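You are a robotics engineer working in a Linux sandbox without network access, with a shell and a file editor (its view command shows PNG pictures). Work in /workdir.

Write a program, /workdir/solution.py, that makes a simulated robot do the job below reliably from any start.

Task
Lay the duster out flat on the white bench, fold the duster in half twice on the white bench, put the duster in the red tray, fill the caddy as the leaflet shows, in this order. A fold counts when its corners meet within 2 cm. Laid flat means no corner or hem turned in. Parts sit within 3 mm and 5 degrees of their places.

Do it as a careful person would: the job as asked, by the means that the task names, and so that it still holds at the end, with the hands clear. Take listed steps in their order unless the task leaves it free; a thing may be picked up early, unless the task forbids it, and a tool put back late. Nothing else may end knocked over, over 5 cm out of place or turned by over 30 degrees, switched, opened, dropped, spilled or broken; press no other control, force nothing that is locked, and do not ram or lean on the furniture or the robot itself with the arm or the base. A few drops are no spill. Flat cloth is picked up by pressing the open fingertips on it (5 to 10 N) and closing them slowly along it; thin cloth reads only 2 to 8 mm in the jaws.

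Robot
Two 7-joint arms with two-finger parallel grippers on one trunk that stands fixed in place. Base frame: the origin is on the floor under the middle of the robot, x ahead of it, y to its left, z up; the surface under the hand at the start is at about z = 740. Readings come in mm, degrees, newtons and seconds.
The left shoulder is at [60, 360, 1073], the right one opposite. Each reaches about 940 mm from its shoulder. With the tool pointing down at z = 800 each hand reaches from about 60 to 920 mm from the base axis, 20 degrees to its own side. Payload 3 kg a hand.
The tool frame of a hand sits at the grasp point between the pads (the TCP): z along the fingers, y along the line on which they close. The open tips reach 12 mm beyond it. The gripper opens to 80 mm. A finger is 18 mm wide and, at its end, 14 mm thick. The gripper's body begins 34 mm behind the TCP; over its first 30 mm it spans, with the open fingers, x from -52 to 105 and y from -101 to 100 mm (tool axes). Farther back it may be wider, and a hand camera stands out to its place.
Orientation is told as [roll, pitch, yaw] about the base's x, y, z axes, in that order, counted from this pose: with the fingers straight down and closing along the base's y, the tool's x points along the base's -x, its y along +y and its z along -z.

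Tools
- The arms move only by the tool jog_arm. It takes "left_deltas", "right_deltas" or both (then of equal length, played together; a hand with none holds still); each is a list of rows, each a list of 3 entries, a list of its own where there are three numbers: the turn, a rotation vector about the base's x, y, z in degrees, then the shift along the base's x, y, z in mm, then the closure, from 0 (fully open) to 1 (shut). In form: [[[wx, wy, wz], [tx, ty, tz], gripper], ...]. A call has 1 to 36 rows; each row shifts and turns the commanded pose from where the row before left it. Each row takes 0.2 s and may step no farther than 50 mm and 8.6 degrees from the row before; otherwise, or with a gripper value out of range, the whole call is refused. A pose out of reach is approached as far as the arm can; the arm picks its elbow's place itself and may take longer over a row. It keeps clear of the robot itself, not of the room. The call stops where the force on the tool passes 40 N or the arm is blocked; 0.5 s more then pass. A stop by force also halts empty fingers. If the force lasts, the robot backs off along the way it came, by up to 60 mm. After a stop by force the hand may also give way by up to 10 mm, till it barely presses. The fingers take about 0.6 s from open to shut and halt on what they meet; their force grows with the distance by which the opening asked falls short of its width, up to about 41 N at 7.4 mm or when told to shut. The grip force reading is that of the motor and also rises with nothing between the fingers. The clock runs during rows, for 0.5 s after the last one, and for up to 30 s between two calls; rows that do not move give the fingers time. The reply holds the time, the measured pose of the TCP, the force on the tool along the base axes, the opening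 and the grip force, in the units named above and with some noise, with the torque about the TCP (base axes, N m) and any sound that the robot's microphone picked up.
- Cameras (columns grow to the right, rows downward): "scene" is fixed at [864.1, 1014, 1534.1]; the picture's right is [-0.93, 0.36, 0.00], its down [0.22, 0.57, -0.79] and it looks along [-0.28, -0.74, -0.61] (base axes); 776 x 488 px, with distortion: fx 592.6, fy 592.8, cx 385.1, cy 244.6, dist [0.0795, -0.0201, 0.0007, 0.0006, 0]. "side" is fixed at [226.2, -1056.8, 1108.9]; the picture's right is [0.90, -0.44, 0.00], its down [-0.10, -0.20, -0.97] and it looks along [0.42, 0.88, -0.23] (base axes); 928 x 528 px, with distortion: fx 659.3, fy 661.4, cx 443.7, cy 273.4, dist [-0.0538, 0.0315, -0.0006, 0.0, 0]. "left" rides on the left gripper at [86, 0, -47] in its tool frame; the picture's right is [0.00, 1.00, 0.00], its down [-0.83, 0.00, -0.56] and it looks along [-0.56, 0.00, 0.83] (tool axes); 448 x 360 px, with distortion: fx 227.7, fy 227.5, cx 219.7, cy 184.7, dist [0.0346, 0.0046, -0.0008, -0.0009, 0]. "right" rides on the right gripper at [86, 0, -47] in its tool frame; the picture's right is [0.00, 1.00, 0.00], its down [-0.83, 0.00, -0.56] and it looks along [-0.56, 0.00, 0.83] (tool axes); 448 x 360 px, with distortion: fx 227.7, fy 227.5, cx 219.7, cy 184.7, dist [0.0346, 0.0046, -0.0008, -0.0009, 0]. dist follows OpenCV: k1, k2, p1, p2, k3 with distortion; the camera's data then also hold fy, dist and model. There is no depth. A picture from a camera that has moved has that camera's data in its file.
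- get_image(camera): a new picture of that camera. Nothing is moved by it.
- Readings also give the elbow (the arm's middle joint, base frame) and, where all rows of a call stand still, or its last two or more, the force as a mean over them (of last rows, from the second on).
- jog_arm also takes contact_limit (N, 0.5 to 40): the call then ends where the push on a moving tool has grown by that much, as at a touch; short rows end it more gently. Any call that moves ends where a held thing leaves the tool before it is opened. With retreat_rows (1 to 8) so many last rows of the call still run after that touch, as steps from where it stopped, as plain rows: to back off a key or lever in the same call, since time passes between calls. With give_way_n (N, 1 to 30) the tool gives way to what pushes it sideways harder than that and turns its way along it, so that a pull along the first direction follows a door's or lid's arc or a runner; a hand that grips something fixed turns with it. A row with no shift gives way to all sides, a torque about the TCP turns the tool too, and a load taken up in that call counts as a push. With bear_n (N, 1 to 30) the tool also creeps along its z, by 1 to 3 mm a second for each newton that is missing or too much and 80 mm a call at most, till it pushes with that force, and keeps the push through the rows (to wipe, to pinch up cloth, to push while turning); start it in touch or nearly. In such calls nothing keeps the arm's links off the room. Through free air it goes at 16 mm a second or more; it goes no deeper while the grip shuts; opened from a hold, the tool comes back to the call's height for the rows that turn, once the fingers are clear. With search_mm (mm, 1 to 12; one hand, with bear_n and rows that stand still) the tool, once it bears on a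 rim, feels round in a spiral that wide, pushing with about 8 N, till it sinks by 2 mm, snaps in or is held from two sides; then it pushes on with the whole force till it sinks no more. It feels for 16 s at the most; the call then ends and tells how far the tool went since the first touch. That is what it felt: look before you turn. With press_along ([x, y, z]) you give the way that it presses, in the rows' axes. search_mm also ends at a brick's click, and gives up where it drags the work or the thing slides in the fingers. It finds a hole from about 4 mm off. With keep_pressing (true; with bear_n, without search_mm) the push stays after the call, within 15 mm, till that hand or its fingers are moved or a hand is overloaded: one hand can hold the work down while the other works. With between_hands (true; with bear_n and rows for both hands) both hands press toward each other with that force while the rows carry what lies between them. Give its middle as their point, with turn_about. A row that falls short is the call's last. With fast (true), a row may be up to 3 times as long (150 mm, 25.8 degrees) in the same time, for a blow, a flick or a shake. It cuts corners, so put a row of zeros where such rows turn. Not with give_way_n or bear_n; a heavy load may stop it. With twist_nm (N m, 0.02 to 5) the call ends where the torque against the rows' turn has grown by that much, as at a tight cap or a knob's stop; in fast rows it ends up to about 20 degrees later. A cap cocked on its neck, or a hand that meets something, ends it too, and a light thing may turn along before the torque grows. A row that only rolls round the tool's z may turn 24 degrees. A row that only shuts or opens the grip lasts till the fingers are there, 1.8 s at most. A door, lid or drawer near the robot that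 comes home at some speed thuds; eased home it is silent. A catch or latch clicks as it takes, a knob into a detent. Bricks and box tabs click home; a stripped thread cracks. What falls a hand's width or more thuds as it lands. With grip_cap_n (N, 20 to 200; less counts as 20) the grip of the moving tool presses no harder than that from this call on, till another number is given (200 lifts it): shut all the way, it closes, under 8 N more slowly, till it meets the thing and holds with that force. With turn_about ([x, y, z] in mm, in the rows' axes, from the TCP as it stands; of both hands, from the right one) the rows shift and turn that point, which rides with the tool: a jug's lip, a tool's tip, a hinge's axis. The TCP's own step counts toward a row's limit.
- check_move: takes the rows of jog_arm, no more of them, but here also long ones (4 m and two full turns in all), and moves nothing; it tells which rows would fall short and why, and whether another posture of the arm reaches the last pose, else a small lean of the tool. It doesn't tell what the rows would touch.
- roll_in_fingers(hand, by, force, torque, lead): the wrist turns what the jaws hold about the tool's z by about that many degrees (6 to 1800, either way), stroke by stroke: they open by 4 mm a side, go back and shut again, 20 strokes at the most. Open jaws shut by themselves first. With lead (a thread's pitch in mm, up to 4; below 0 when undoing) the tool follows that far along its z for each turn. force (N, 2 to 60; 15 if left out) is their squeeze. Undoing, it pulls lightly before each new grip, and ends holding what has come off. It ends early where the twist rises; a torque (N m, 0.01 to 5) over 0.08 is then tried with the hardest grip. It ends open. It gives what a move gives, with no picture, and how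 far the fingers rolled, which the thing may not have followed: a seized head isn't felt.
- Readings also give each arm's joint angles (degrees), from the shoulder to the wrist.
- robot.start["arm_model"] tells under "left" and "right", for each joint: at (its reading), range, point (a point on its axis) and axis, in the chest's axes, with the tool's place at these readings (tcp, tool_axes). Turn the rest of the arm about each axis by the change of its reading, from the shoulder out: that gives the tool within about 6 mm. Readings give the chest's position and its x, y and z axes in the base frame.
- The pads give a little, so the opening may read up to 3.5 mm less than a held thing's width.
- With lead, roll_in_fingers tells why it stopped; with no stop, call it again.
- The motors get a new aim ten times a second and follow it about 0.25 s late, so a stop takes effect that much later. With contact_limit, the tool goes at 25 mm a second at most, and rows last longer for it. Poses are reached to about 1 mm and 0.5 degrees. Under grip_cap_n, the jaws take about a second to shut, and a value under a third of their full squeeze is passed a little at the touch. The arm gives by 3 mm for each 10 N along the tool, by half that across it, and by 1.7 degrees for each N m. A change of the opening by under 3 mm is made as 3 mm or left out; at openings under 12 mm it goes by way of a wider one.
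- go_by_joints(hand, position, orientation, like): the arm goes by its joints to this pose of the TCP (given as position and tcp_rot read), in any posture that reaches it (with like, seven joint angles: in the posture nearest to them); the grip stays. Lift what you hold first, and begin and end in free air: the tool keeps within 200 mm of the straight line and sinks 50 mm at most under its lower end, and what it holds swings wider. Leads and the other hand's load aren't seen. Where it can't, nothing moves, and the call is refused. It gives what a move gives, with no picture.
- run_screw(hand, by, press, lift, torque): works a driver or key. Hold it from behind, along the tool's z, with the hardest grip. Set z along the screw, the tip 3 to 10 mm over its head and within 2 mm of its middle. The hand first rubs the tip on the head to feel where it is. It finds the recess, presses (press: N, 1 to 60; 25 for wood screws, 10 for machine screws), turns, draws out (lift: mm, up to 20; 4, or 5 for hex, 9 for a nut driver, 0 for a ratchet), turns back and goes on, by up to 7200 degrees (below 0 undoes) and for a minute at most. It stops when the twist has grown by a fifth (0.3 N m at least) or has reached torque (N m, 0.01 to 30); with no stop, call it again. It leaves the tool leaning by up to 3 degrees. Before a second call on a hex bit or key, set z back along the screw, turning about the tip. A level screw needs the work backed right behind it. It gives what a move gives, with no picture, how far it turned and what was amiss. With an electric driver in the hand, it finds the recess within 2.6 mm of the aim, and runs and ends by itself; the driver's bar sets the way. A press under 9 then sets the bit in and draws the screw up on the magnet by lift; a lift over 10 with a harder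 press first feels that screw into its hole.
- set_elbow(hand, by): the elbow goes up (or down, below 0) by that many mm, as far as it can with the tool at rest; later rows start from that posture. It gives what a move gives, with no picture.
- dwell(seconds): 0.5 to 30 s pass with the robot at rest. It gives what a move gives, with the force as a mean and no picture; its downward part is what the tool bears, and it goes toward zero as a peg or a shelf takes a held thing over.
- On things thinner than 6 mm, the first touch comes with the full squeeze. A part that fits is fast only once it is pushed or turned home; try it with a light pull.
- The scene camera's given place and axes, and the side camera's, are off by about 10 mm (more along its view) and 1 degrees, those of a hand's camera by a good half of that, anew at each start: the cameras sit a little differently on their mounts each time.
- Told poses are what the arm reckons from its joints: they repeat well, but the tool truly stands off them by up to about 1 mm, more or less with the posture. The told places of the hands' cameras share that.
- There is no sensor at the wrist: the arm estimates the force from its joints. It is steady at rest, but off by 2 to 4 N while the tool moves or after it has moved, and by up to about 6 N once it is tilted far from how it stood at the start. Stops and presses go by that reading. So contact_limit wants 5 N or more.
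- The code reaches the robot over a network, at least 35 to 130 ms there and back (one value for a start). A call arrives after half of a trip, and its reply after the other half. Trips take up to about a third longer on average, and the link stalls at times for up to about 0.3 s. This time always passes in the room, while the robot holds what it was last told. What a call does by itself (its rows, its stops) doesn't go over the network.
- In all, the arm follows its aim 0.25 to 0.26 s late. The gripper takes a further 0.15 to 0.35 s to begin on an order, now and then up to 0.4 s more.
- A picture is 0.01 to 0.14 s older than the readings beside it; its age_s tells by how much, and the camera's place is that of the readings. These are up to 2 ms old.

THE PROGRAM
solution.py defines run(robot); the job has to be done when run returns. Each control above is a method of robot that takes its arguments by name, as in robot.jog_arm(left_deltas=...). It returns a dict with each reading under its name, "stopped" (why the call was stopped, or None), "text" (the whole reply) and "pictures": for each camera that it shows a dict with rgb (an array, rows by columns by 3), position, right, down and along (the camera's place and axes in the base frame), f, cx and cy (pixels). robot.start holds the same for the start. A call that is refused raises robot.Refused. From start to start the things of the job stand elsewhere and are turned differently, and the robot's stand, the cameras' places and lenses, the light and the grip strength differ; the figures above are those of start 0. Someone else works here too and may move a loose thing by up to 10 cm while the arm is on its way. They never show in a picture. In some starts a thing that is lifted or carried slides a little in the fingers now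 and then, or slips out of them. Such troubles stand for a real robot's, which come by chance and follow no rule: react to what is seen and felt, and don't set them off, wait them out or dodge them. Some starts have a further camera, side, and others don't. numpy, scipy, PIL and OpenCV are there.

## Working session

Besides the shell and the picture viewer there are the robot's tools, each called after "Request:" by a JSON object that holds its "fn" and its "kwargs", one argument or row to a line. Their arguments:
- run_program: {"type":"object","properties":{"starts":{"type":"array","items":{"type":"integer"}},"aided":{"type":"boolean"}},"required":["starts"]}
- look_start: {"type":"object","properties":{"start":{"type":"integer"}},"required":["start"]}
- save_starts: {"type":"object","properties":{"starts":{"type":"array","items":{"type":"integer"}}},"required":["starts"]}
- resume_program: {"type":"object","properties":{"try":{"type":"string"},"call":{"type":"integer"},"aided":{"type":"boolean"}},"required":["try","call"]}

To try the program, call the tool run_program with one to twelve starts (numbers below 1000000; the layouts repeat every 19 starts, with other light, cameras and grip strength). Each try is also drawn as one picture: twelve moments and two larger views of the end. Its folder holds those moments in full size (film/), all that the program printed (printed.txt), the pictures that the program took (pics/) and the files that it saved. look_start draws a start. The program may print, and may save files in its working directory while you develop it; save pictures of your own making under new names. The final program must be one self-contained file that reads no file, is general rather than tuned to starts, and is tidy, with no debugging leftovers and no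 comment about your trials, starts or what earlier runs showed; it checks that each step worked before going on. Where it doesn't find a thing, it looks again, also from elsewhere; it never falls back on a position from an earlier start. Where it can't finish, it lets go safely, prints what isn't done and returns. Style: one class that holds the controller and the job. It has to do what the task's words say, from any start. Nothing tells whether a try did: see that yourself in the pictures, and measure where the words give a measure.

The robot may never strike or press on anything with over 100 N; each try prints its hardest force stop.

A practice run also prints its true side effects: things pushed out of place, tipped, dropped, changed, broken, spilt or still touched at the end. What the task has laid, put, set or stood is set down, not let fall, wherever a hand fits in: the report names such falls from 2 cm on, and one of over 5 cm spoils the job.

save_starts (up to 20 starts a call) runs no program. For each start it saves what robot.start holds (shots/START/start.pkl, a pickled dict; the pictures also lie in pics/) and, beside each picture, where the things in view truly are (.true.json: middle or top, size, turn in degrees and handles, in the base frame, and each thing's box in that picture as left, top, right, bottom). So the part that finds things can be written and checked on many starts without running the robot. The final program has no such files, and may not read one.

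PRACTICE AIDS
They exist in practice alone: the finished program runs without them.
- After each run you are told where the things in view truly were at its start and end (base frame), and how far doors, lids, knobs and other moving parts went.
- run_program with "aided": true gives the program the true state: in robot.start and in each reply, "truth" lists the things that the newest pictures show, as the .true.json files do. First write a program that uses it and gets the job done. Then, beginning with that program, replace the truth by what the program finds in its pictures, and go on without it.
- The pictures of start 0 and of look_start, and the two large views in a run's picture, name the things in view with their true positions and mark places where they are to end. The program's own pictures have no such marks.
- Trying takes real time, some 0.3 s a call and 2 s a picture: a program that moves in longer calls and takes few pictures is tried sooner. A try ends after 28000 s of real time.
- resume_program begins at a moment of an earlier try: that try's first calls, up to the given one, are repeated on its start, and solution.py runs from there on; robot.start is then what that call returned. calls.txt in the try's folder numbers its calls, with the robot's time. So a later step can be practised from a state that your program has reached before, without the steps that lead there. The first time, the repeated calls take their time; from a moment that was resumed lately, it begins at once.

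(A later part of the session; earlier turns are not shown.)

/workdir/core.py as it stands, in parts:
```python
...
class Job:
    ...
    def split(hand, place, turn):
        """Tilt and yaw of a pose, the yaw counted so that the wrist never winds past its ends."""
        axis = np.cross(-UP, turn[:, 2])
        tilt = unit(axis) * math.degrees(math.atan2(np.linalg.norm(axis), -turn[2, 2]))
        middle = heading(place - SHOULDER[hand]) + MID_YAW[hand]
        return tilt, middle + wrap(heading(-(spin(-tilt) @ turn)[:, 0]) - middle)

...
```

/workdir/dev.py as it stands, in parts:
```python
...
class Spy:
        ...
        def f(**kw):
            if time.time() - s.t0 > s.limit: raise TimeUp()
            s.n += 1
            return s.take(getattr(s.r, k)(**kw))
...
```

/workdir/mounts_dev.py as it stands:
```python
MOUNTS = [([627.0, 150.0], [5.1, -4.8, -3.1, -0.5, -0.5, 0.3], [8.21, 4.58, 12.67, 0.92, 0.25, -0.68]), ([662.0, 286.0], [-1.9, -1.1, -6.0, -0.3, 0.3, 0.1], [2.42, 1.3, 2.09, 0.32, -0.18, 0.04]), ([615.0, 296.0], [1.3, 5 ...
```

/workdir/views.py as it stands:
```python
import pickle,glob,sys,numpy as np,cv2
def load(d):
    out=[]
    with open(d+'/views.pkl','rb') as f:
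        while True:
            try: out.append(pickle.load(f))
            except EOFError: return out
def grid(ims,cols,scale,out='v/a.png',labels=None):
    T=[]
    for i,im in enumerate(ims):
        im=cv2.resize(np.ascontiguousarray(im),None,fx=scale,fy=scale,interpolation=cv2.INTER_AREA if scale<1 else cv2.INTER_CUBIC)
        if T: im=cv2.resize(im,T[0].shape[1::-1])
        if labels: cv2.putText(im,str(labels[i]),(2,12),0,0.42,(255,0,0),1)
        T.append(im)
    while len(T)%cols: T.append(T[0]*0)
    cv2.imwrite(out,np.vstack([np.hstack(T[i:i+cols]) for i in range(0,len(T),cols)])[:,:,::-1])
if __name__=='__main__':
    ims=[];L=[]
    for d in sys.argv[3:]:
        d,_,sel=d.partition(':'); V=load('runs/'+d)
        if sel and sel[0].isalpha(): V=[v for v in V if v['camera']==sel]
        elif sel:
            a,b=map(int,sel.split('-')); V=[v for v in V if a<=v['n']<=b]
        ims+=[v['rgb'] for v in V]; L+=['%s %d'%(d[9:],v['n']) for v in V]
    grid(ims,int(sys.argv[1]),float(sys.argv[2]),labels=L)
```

```bash
cd /workdir; grep -vE "joints|unwound" runs/024_start40/log.txt | cut -c1-200
```

```text
[  4 196.7|  12] TRUE [[418, -415, 741], [427, -87, 744], [602, -85, 743], [613, -410, 745]] top 759.0 open 0.75
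[  4 196.7|  12] sheet [[429, -89], [421, -414], [680, -411], [672, -84]] folds 0 round 0 [ -8. -73.  -6. -90.] [2.3 1.8 3.3 8.3] creases 4
[  4 196.7|  12] spread 0.74 stale 0 draws 0 fumbles 0
[  5 196.7|  13] DO hem 45 [([430.0, -88.0], 13, 4), ([421.0, -416.0], 13, 4)] lean 10
[  8 204.2|  27] press {'left': (754.2, -6.3), 'right': (755.1, -3.7)}
[  9 205.5|  31] press {'left': (753.9, -2.1), 'right': (755.0, -1.5)}
[ 10 208.6|  46] STOP stopped in row 9 (right hand): the force on the tool passed its limit at 40 N (the reading [ 451. -404.  756.] [0.4, 0.6, 2.7]
[ 11 209.5|  51] pinched {'left': 2.4, 'right': 2.9} []
[ 18 225.0| 109] TRUE [[691, -430, 747], [673, -106, 752], [342, -114, 741], [361, -447, 742]] top 752.0 open 1.0
[ 18 225.0| 109] sheet [[344, -113], [363, -447], [695, -427], [676, -98]] folds 0 round 0 [ 2.  0. -3. -1.] [4.5 3.4 3.5 6. ] creases 0
[ 19 225.0| 109] smooth [676. -98.   0.] 6.0 0
[ 22 233.9| 122] press {'right': (754.2, -3.0)}
[ 23 235.1| 126] press {'right': (754.2, -0.3)}
[ 26 240.2| 146] AFTER [[691, -430, 747], [676, -101, 745], [342, -114, 741], [361, -447, 742]]
[ 29 245.8| 157] TRUE [[691, -430, 747], [676, -101, 745], [342, -114, 741], [361, -447, 742]] top 749.0 open 1.0
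[ 29 245.8| 157] sheet [[343, -112], [362, -448], [694, -426], [676, -99]] folds 0 round 1 [ 3.  0. -5.  0.] [4.6 4.  3.1 3.8] creases 0
[ 29 245.8| 157] fold1 1 13 4 lean 10
[ 30 245.8| 158] FOLDING 2 tilt 15.0 {'left': [375.0, -123.0], 'right': [392.0, -433.0]}
[ 33 253.2| 168] press {'left': (755.3, -4.5), 'right': (755.4, -3.6)}
[ 34 254.4| 172] press {'left': (755.1, -0.9), 'right': (755.2, -0.3)}
[ 36 257.7| 186] pinched {'left': 2.2, 'right': 1.7} ()
[ 42 269.6| 223] TRUE [[373, -433, 743], [364, -128, 752], [357, -104, 741], [370, -439, 741]] top 758.0 open 0.5
[ 42 269.6| 223] sheet [[359, -106], [372, -437], [539, -431], [516, -96]] folds 1 round 0 [-2.  1.  3. -7.] [2.8 2.4 3.5 5.4] creases 863
[ 42 269.6| 223] spread 0.49 stale 0 draws 0 fumbles 0
[ 43 269.6| 224] DO edge 357 [([359.0, -105.0], 20, 6), ([373.0, -436.0], 20, 6)] lean 10
[ 46 277.1| 235] press {'left': (755.7, -2.5), 'right': (755.7, 5.2)}
[ 47 278.3| 241] press {'left': (755.5, -1.3), 'right': (756.0, 0.7)}
[ 50 282.9| 260] pinched {'left': 2.9, 'right': 2.6} ['left', 'right']
[ 56 290.9| 286] TRUE [[369, -431, 752], [364, -129, 756], [365, -109, 741], [366, -430, 744]] top 758.0 open 0.5
[ 56 290.9| 286] sheet [[366, -110], [371, -433], [536, -434], [524, -95]] folds 0 round 0 [ -10. -167.    5. -174.] [3.7 2.8 5.6 6.3] creases 0
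[ 56 290.9| 286] spread 0.48 stale 0 draws 0 fumbles 1
[ 57 290.9| 287] DO edge 351 [([367.0, -109.0], 50, 58), ([371.0, -435.0], 50, 58)] lean 10
[ 60 298.6| 303] STOP stopped in row 7 (right hand): the force on the tool passed its limit at 40 N (the reading [ 429. -384.  756.] [0.1, 0.8, 4.3]
[ 60 298.6| 303] press {'left': (756.5, -7.7), 'right': (755.7, -4.6)}
[ 61 299.8| 307] press {'left': (755.7, -2.8), 'right': (755.6, -2.4)}
[ 62 300.9| 312] press {'left': (755.8, -2.1), 'right': (755.2, 13.8)}
[ 63 302.6| 318] press {'left': (755.9, -5.0), 'right': (757.1, -10.1)}
[ 67 307.9| 341] pinched {'left': 2.4, 'right': 4.3} ['left', 'right']
[ 73 315.9| 363] TRUE [[406, -433, 747], [380, -133, 748], [384, -107, 741], [402, -431, 745]] top 766.0 open 0.43
[ 73 315.9| 363] sheet [[380, -109], [408, -438], [536, -437], [538, -98]] folds 0 round 0 [  -3. -205.    6. -174.] [8.1 4.6 3.6 3.4] creases 1716
[ 73 315.9| 363] spread 0.43 stale 0 draws 0 fumbles 2
[ 74 315.9| 364] DO edge 372 [([385.0, -110.0], 20, 9), ([413.0, -434.0], 20, 9)] lean 10
[ 77 323.6| 379] press {'left': (755.8, -2.4), 'right': (760.2, 10.9)}
[ 78 324.7| 384] press {'left': (755.8, -2.4), 'right': (760.8, 7.9)}
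[ 79 325.9| 391] press {'left': (755.6, 0.1), 'right': (761.5, 3.4)}
[ 80 327.1| 396] press {'left': (755.6, -0.1), 'right': (761.9, 0.6)}
[ 83 331.2| 412] pinched {'left': 12.5, 'right': 0.0} ['left', 'right']
[ 89 340.9| 432] TRUE [[387, -429, 748], [391, -130, 747], [388, -105, 741], [382, -425, 744]] top 761.0 open 0.45
[ 89 340.9| 432] sheet [[391, -106], [389, -432], [525, -440], [547, -102]] folds 0 round 0 [  -7. -198.    6. -177.] [4.3 5.8 8.1 6.2] creases 1598
[ 89 340.9| 432] spread 0.43 stale 0 draws 0 fumbles 3
[ 90 340.9| 433] DO edge 373 [([392.0, -106.0], 50, 58), ([390.0, -428.0], 50, 58)] lean 10
[ 93 348.4| 447] press {'left': (755.6, -3.0), 'right': (755.6, 29.5)}
[ 94 349.2| 450] STOP stopped in row 2 (right hand): the force on the tool passed its limit at 40 N (the reading [ 448. -380.  756.] [0.3, 1.2, 2.1]
[ 94 349.2| 450] press {'left': (755.9, -5.8), 'right': (756.2, -6.1)}
[ 95 350.8| 457] STOP stopped in row 3 (right hand): the force on the tool passed its limit at 40 N (the reading [ 448. -380.  757.] [1.6, -1.2, 2.4]
[ 95 350.8| 457] press {'left': (755.9, -6.7), 'right': (757.3, -5.8)}
[ 96 352.4| 464] STOP stopped in row 3 (right hand): the force on the tool passed its limit at 40 N (the reading [ 448. -380.  756.] [1.2, 0.6, 2.8]
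[ 96 352.4| 464] press {'left': (755.9, -5.8), 'right': (755.7, -5.4)}
[ 98 354.4| 471] STOP stopped in row 2 (right hand): the force on the tool passed its limit at 40 N (the reading [ 449. -380.  756.] [0.2, -0.6, 5.5]
[100 357.8| 487] pinched {'left': 12.0, 'right': 4.3} ['left', 'right']
[106 365.8| 515] TRUE [[401, -430, 751], [400, -130, 747], [395, -106, 741], [391, -428, 744]] top 772.0 open 0.4
[106 365.8| 515] sheet [[402, -101], [395, -431], [528, -437], [527, -102]] folds 0 round 0 [  -3. -199.    2. -208.] [7.9 3.3 7.  4. ] creases 1474
[106 365.8| 515] spread 0.39 stale 0 draws 0 fumbles 4
[107 365.8| 516] DO edge 392 [([400.0, -112.0], 20, 9), ([393.0, -432.0], 20, 9)] lean 10
[110 373.4| 539] press {'left': (756.0, 0.4), 'right': (757.6, 7.5)}
[111 374.6| 544] press {'left': (756.0, -0.7), 'right': (758.8, 1.3)}
[113 377.9| 562] pinched {'left': 3.1, 'right': 3.1} ['left', 'right']
[119 386.7| 584] TRUE [[396, -426, 755], [406, -149, 764], [408, -112, 755], [404, -422, 741]] top 768.0 open 0.4
[119 386.7| 584] sheet [[405, -115], [405, -438], [540, -437], [531, -94]] folds 0 round 0 [  -9. -198.   10. -205.] [ 3.2  8.2  3.4 10.6] creases 1661
[119 386.7| 584] spread 0.39 stale 0 draws 0 fumbles 5
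[120 386.7| 585] DO edge 348 [([405.0, -116.0], 50, 58), ([405.0, -409.0], 50, 58)] lean 20
[123 395.1| 598] press {'left': (756.7, 0.4), 'right': (756.4, 4.2)}
[124 396.3| 602] press {'left': (756.7, 0.6), 'right': (756.5, 0.9)}
[127 401.4| 628] pinched {'left': 6.7, 'right': 3.6} ['left', 'right']
[133 409.4| 662] TRUE [[430, -422, 756], [425, -144, 754], [431, -107, 748], [437, -423, 741]] top 774.0 open 0.37
[133 409.4| 662] sheet [[429, -110], [441, -441], [571, -431], [532, -100]] folds 0 round 0 [  -1. -203.    0. -229.] [5.4 9.1 5.  4.8] creases 1792
[133 409.4| 662] spread 0.35 stale 0 draws 0 fumbles 6
[134 409.4| 662] draw_out [ 468. -141.    0.]
[137 416.5| 681] press {'right': (754.9, -2.0)}
[140 421.3| 707] pinched {'right': 11.3} ()
[149 440.5| 784] TRUE [[515, -445, 747], [607, -609, 741], [570, -569, 741], [585, -398, 755]] top 789.0 open 0.26
[149 440.5| 784] sheet [[524, -464], [624, -646], [727, -554], [615, -373]] folds 0 round 0 [-125. -196. -121. -204.] [11.5 18.4 20.6 23.5] creases 2132
[149 440.5| 784] spread 0.24 stale 0 draws 1 fumbles 0
[150 440.5| 784] draw_out [ 590. -436.    0.]
[153 446.6| 800] press {'right': (755.5, 1.4)}
[156 451.5| 823] pinched {'right': 4.8} ()
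[165 471.5| 903] TRUE [[674, -608, 741], [531, -352, 741], [491, -375, 746], [603, -587, 743]] top 788.0 open 0.31
[165 471.5| 903] sheet [[437, -375], [596, -613], [683, -622], [573, -318]] folds 0 round 0 [ -47. -245.   -9. -185.] [16.2  7.3 15.   5.4] creases 645
[165 471.5| 903] spread 0.30 stale 0 draws 2 fumbles 0
[166 471.5| 904] DO ends 117 [([573.0, -324.0], 15, 9), ([668.0, -615.0], 40, 0)] lean 10
[169 479.4| 925] press {'left': (757.4, -3.0), 'right': (758.6, 3.6)}
[170 480.7| 930] press {'left': (757.4, -1.9), 'right': (758.7, 1.4)}
[172 484.6| 949] pinched {'left': 2.6, 'right': 2.2} []
[174 489.0| 970] STOP stopped in row 3 (right hand): the force on the tool changed by as much as was asked; the  [ 460. -397. 1110.] [2.0, 2.5, 0.6]
[174 489.0| 970] stretched 263
[180 502.9|1024] TRUE [[375, -426, 741], [415, -97, 749], [562, -124, 748], [577, -443, 748]] top 756.0 open 0.74
[180 502.9|1024] sheet [[413, -97], [374, -426], [640, -451], [645, -124]] folds 0 round 0 [ -2. -66.  -6. -99.] [4.6 4.8 4.7 3.2] creases 1
[180 502.9|1024] spread 0.74 stale 0 draws 0 fumbles 0
[181 502.9|1025] DO hem 54 [([417.0, -96.0], 13, 4), ([380.0, -427.0], 13, 4)] lean 10
[184 510.9|1037] press {'left': (754.8, -1.6), 'right': (755.3, -0.4)}
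[185 513.1|1047] STOP stopped in row 9 (right hand): the force on the tool passed its limit at 40 N (the reading [ 408. -417.  755.] [-0.4, 2.1, 9.0]
[186 514.0|1052] pinched {'left': 2.9, 'right': 2.6} []
[190 525.1|1100] END TimeUp()
```

```bash
cd /workdir && python3 top.py 3 1.3 024_start40:18,29,42 && cp v/a.png v/b.png && python3 views.py 3 1.3 024_start40:18-42 && python3 -c "
import cv2,numpy as np
a=cv2.imread('v/b.png');b=cv2.imread('v/a.png');w=max(a.shape[1],b.shape[1])
cv2.imwrite('v/a.png',np.vstack([np.pad(x,((0,0),(0,w-x.shape[1]),(0,0))) for x in (a,b)]))"
```

```text
(no output)
```

View /workdir/v/a.png

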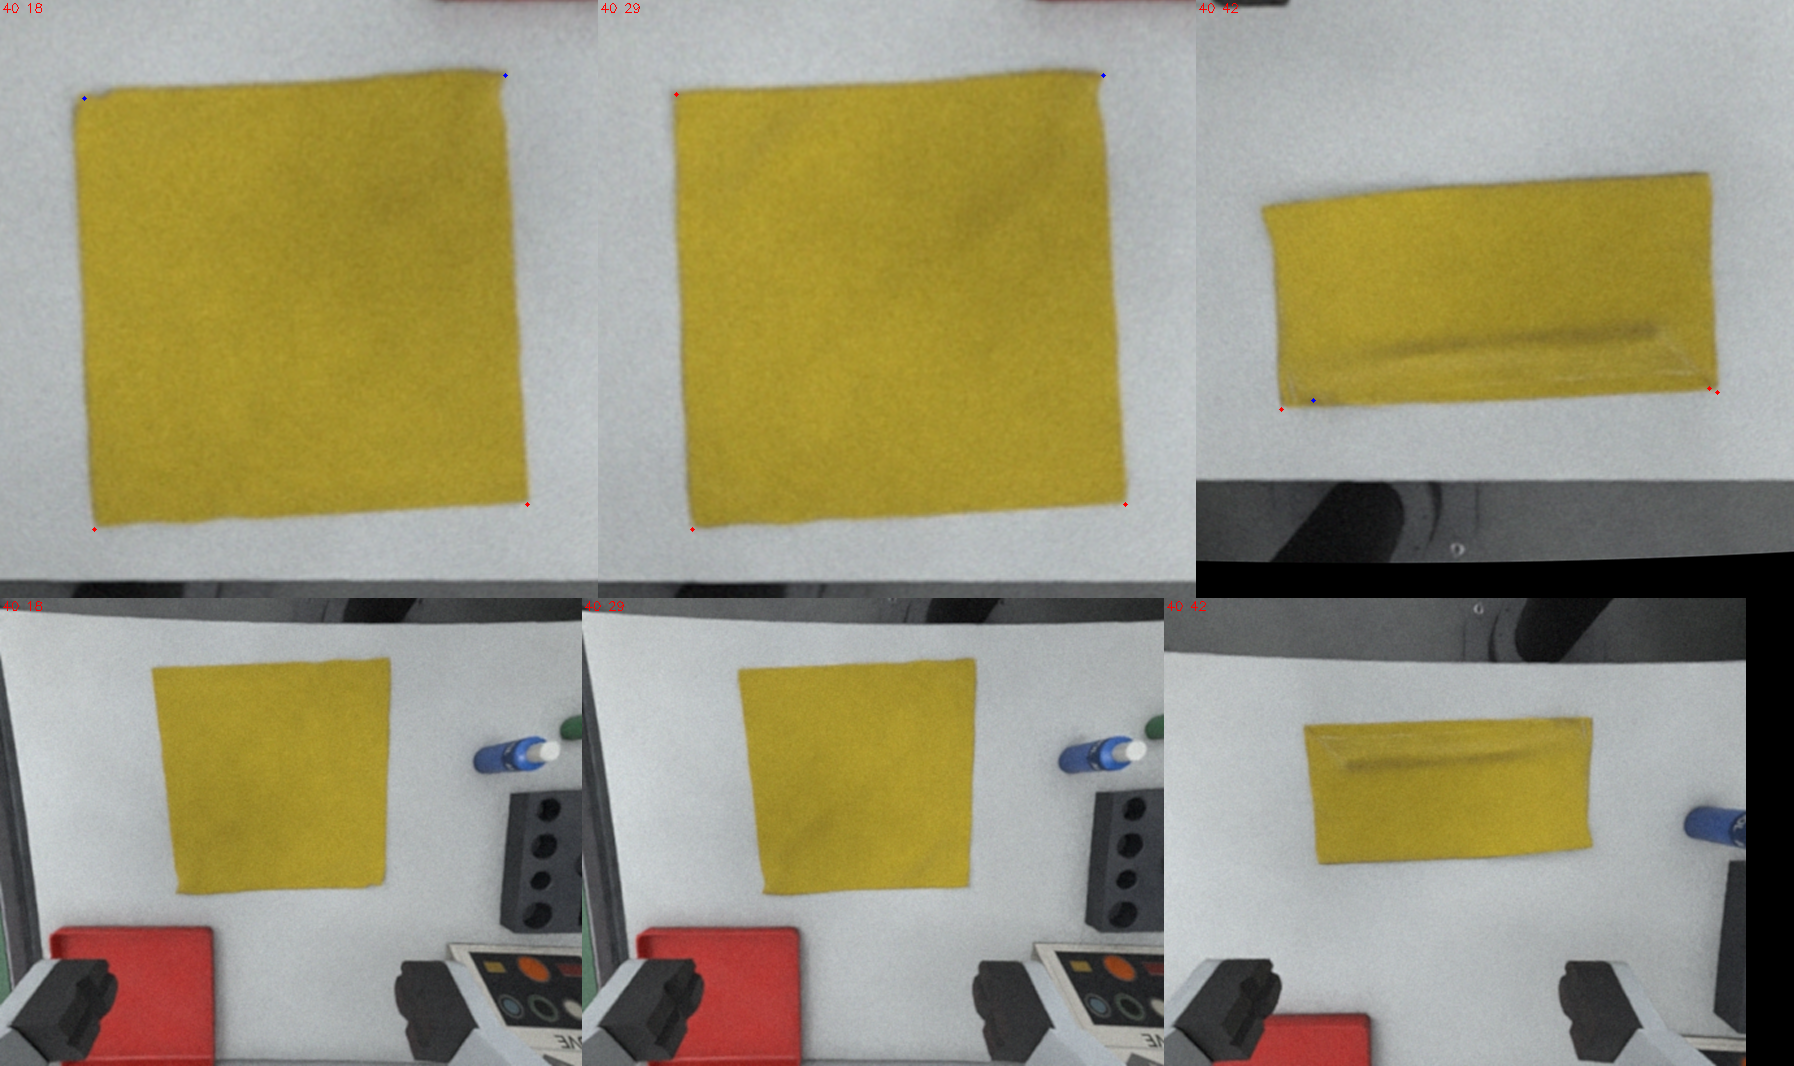

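```bash
cd /workdir && cat > f1.py <<'EOF'
import sys, glob, re, ast, numpy as np
def lines(d):
    L = [re.match(r'\[\s*(\d+)\s+([\d.]+)\|\s*(\d+)\] (.*)', l) for l in open(d + '/log.txt')]
    return [(int(m[1]), m[4]) for m in L if m]
def true(s): return np.array(ast.literal_eval(s[s.find('[['):s.find(']]') + 2]), float)
def unit(v): return v / np.linalg.norm(v)
if __name__ == '__main__':
  for d in sorted(sum((glob.glob('runs/' + g) for g in sys.argv[1].split(',')), [])):
    L = lines(d)
    for i, (n, s) in enumerate(L):
        if s.startswith('FOLDING 2'):
            nx = [t for _, t in L[i+1:] if t.startswith(('pinched', 'fold1', 'TRUE', 'spread'))]
            if not nx or not nx[0].startswith('pinched') or '0.0' in nx[0] or len(nx) < 2: continue
            A = true([t for _, t in L[:i] if t.startswith('TRUE')][-1]); f = [t for _, t in L[:i] if t.startswith('fold1')][-1]
            way = int(f.split()[1]); k = np.argsort(A[:, 0] * way); bot, top = k[:2], k[2:]
            bot = bot[np.argsort(-A[bot, 1])]; top = top[np.argsort(-A[top, 1])]
            u = unit((A[bot].sum(0) - A[top].sum(0)) * [1, 1, 0]); v = unit((A[bot[0]] - A[bot[1]]) * [1, 1, 0]); M = np.column_stack([u, v, [0, 0, 1]])
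            out = '%s %3d %s | %s | %s bottom moved %s' % (d[5:8] + d[14:], n, f[6:], s[10:19], '/'.join(re.findall(r': ([\d.]+)', nx[0])), ((true(nx[1]) - A)[bot] @ M)[:, :2].round().astype(int).tolist())
            for _, t in L[i+1:]:
                if t.startswith(('fold', 'spread', 'DO')) : break
                if t.startswith('TRUE'):
                    B = true(t); e = (B[top] - B[bot]) @ M * [[1, -1, 1], [1, 1, 1]]; out += '\n      over,in,up %s max2d %.0f' % (e.round().astype(int).tolist(), np.linalg.norm(e[:, :2], axis=1).max())
                if t.startswith('sheet'): out += '  ' + t[t.find(']]') + 3:][-62:]
            print(out)
EOF
python3 f1.py '023_*,024_*' | cut -c1-120 | paste - - | sed 's/\t */ /' | cut -c1-150
```

```text
02357 176 1 55 8 True | tilt 15.0 | 2.1/1.8 bottom moved [[-10, 0], [3, -1]] over,in,up [[5, 6, 3], [21, 21, 8]] max2d 30  [327. 162. 335. 164.] stray
02357 280 -1 35 8 True | tilt 0.0  | 2.3/2.3 bottom moved [[-13, 5], [-2, 3]] over,in,up [[-11, 7, 5], [-40, -3, 6]] max2d 40  [336. 157. 332. 148.] s
02357 357 -1 35 13 True | tilt 0.0  | 2.3/2.3 bottom moved [[-4, 0], [5, 2]] over,in,up [[-45, -1, -4], [-44, 1, 0]] max2d 45  [335. 160. 336. 162.] s
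02357 526 1 13 4 True | tilt 0.0  | 2.3/1.8 bottom moved [[-4, 1], [-6, -2]] over,in,up [[-3, -3, 25], [11, 5, 12]] max2d 12  [332. 168. 338. 148.] st
02358 231 -1 13 4 True | tilt 0.0  | 1.9/1.9 bottom moved [[-3, 2], [3, -2]] over,in,up [[-13, -2, 17], [-10, 5, 0]] max2d 13  [337. 165. 329. 165.] s
02359 322 1 13 4 True | tilt 0.0  | 1.9/1.8 bottom moved [[-4, -1], [-4, -3]] over,in,up [[-6, 9, 7], [-8, 4, 2]] max2d 11  [330. 166. 337. 165.] stra
02359 465 -1 13 8 True | tilt 0.0  | 2.2/2.2 bottom moved [[-4, 5], [0, -2]] over,in,up [[-39, 3, 1], [-37, 0, 9]] max2d 39  [341. 161. 324. 160.] str
02360 146 1 13 4 True | tilt 0.0  | 1.8/2.0 bottom moved [[5, -1], [-7, -1]] over,in,up [[-5, 10, 2], [-3, 1, 3]] max2d 11  [327. 163. 337. 162.] stra
02361 186 1 55 8 True | tilt 15.0 | 1.9/2.2 bottom moved [[-8, 3], [9, 5]] over,in,up [[8, 16, 10], [-55, 16, 20]] max2d 57  [329. 148. 340. 157.] str
02361 358 -1 35 4 True | tilt 0.0  | 1.9/2.2 bottom moved [[-6, -8], [-18, -13]] over,in,up [[-4, 0, 10], [19, 19, 11]] max2d 27  [332. 158. 338. 167.
02362 162 1 13 4 True | tilt 0.0  | 1.8/2.1 bottom moved [[5, -3], [-8, 1]] over,in,up [[-9, -2, 5], [19, 12, 1]] max2d 22  [330. 173. 341. 148.] stra
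02362 248 -1 13 8 True | tilt 0.0  | 1.8/1.8 bottom moved [[-1, 3], [1, -4]] over,in,up [[-16, 1, -3], [-24, 2, 20]] max2d 24  [341. 165. 326. 169.] s
02363 227 1 13 4 True | tilt 15.0 | 2.4/1.5 bottom moved [[-7, 4], [-5, 3]] over,in,up [[9, -1, 11], [-9, 10, 4]] max2d 13  [337. 158. 325. 160.] stra
02363 407 -1 13 4 True | tilt 15.0 | 1.8/1.8 bottom moved [[-9, 7], [1, 3]] over,in,up [[-6, 24, -4], [-11, -4, -8]] max2d 25  [336. 167. 329. 162.] s
02364 182 1 13 8 True | tilt 0.0  | 12.1/2.4 bottom moved [[-5, 3], [14, -3]] over,in,up [[5, 20, 13], [-1, -10, 1]] max2d 20  [330. 155. 329. 170.] s
02364 339 -1 35 8 True | tilt 0.0  | 2.2/1.9 bottom moved [[-2, 2], [-6, -7]] over,in,up [[-19, 3, 4], [-18, 18, -3]] max2d 26  [339. 168. 327. 172.] 
02365 119 1 13 8 True | tilt 15.0 | 1.8/1.8 bottom moved [[8, -2], [-4, -1]] over,in,up [[-18, 2, 5], [-14, 2, 2]] max2d 18  [328. 166. 339. 168.] str
02365 335 1 13 4 True | tilt 15.0 | 1.8/2.4 bottom moved [[-3, -4], [-7, -2]] over,in,up [[-26, 9, 12], [5, 7, 6]] max2d 27  [328. 163. 330. 163.] str
02365 436 -1 13 8 True | tilt 0.0  | 2.4/2.1 bottom moved [[-1, 0], [-4, -3]] over,in,up [[-30, -2, 14], [-55, 16, 26]] max2d 57  [337. 166. 329. 149.
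02365 503 1 13 8 True | tilt 0.0  | 8.8/2.4 bottom moved [[1, -2], [-1, 0]] over,in,up [[-56, 2, 19], [-50, 16, 13]] max2d 56  [329. 163. 334. 159.] s
02366 145 -1 13 8 True | tilt 0.0  | 2.6/3.2 bottom moved [[0, 0], [3, -3]] over,in,up [[-37, 12, 4], [-53, 12, 11]] max2d 54  [330. 144. 331. 162.] s
02367 197 1 13 8 True | tilt 15.0 | 2.2/2.6 bottom moved [[-9, 3], [-5, 1]] over,in,up [[-10, 3, 16], [-10, 2, 15]] max2d 11  [334. 165. 334. 163.] st
02367 417 -1 55 4 True | tilt 0.0  | 2.2/2.2 bottom moved [[-5, 4], [-6, -4]] over,in,up [[11, 7, 14], [0, 7, 22]] max2d 13  [338. 157. 324. 167.] str
02368 137 -1 35 4 True | tilt 0.0  | 1.9/2.4 bottom moved [[-4, 3], [0, 0]] over,in,up [[3, 13, 6], [-1, 2, 4]] max2d 13  [335. 163. 331. 163.] stray 
02440  30 1 13 4 lean 10 | tilt 15.0 | 2.2/1.7 bottom moved [[-15, 9], [-9, 7]] over,in,up [[-6, 24, 11], [-3, 6, 2]] max2d 25  olds 1 round 0 [-2.  1
```

```bash
cd /workdir; wc -l src/*; cat mk.sh; cat dev.py
```

```text
  198 src/a_head.py
  132 src/b_motion.py
  199 src/c_see.py
  159 src/d_survey.py
   97 src/e_shape.py
  405 src/f_cloth.py
  197 src/g_caddy.py
   49 src/h_main.py
 1436 total
#!/bin/sh
cat src/[a-h]_*.py > core.py; cat core.py mounts_dev.py dev.py "$1" > solution.py; python3 -m py_compile solution.py


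import time, pickle, json, traceback
class TimeUp(Exception): pass
class Spy:
    def __init__(s, robot): s.r = robot; s.start = robot.start; s.Refused = robot.Refused; s.truth = {}; s.n = 0; s.take(robot.start); s.t0 = time.time(); s.limit = 1e9
    def take(s, rep):
        for t in rep.get('truth', []) or []: s.truth[t['name'] + ('_top' if 'top' in t else '')] = t
        return rep
    def __getattr__(s, k):
        def f(**kw):
            if time.time() - s.t0 > s.limit: raise TimeUp()
            s.n += 1
            return s.take(getattr(s.r, k)(**kw))
        return f
class Dev(Job):
    short, tilt, spare, deeper, dip, spine = (27, 24), 15.0, 2.0, 10, 1.5, 8
    arc = ((0.12, 55), (0.32, 102), (0.5, 116), (0.68, 102), (0.86, 58), (0.97, 26), (1, 14))
    stow_route, crease_limit = ((190, 820), (90, 815), (20, 795), (0, 774)), (0, 250, 400)
    def adopt(j):
        j.robot.get_image(camera='scene'); T = j.T
        B = T['white bench_top']['top']; j.near_edge, j.right_edge = B[0] - 340, B[1] - 590
        j.things['tray'] = TRAY, np.array([min(j.near_edge + 557, 955), j.right_edge + 147, 0]); j.things['caddy'] = CADDY, j.true('caddy')
        j.tray_home = np.array([B[0] - 150, B[1] - 325, 0])
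        for k in PARTS:
            if j.true(k) is not None: j.things[k] = UPRIGHT[k], j.true(k)
        key = min(MOUNTS, key=lambda m: gap(m[0], j.true('caddy')))
        j.mount = {h: np.array(m) for h, m in zip(HANDS, key[1:])}
        j.parking = j.things['tray'][1].copy()
        j.zone = np.array([min(max(j.near_edge + 185, 520), min(j.near_edge + 557, 955) - 318), np.clip(j.skins('tray')[:, 1].min() - 285, j.right_edge + 330, -220), 0])
    last = None
    def laid(self, kind, ends): pass
    def __init__(self, robot):
        self.t0 = time.time(); self.shots = []
        super().__init__(Spy(robot)); self.T = self.robot.truth
        self.rng = np.random.default_rng(int(self.place('left').sum() * 10 + self.place('right').sum() * 7))
    def note(self, *a):
        if a:
            with open('log.txt', 'a') as f: print('[%3d %5.1f|%4.0f]' % (self.robot.n, self.now['time'], time.time() - self.t0), *a, file=f)
    def picture(self, cam):
        w = super().picture(cam); v = {k: x for k, x in w.items() if k not in ('soft', 'tones')}
        v['truth'] = json.loads(json.dumps(self.T)); v['n'] = self.robot.n; v['mount'] = self.mount[cam].copy()
        v['last'] = self.last; v['tcp'] = self.place(cam); v['turn'] = self.turn(cam); v['width'] = self.width(cam)
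        with open('views.pkl', 'ab') as f: pickle.dump(v, f)
        return w
    def true(self, name):
        for k, t in self.T.items():
            if k.split()[-1] == name: return np.r_[t['centre'][:2], t.get('yaw', 0)]
    def probe(self, a=None, b=None, c=None):
        if not self.T: return ''
        if isinstance(a, str) and a == 'pocket': return 'pocket err %s' % (posed(at(POCKETS[b], 0), c) - posed(at(POCKETS[b], 0), self.true('caddy')))[:2].round(1)
        if isinstance(a, str):
            if self.true(a) is None: return ''
            e = b - self.true(a); e[2] = wrap(e[2], 90 if a == 'tray' else 180); return 'err %s' % e.round(1)
        c = np.array(self.T['duster']['own_corners'], float)
        if a is None: return 'spread %.0f %s' % (max(np.linalg.norm(p - q) for p in c for q in c), (c - c.mean(0)).round().astype(int).tolist())
        k = np.argsort(c @ a); c = c[k]
        return [((p - q if p[2] > q[2] else q - p) @ np.column_stack([np.cross(a, UP), a, UP])).round().tolist() for p, q in (c[:2], c[2:])]
    def see_duster(self, *a, **k):
        o = super().see_duster(*a, **k); d = self.T.get('duster')
        if d: self.note('TRUE', np.array(d['own_corners'], int).tolist(), 'top', d['top_z'], 'open', d['lies_open'])
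        self.vary()
        return o
    def vary(self): pass
    def survey(self):
        heap = super().survey()
        if self.T:
            B = self.T['white bench_top']['top']
            self.note('SURVEY edges', round(self.near_edge - B[0] + 340), round(self.right_edge - B[1] + 590), {k: (p - self.true(k))[:2].round(1).tolist() for k, (_, p) in self.things.items() if k != 'leaflet' and self.true(k) is not None})
        return heap
def guarded(j, limit, f):
    j.robot.limit = limit
    try: f()
    except (GiveUp, TimeUp) as e: j.note('END', repr(e))
    except Exception: j.note('CRASH', traceback.format_exc())
    else: j.note('END ok')
```

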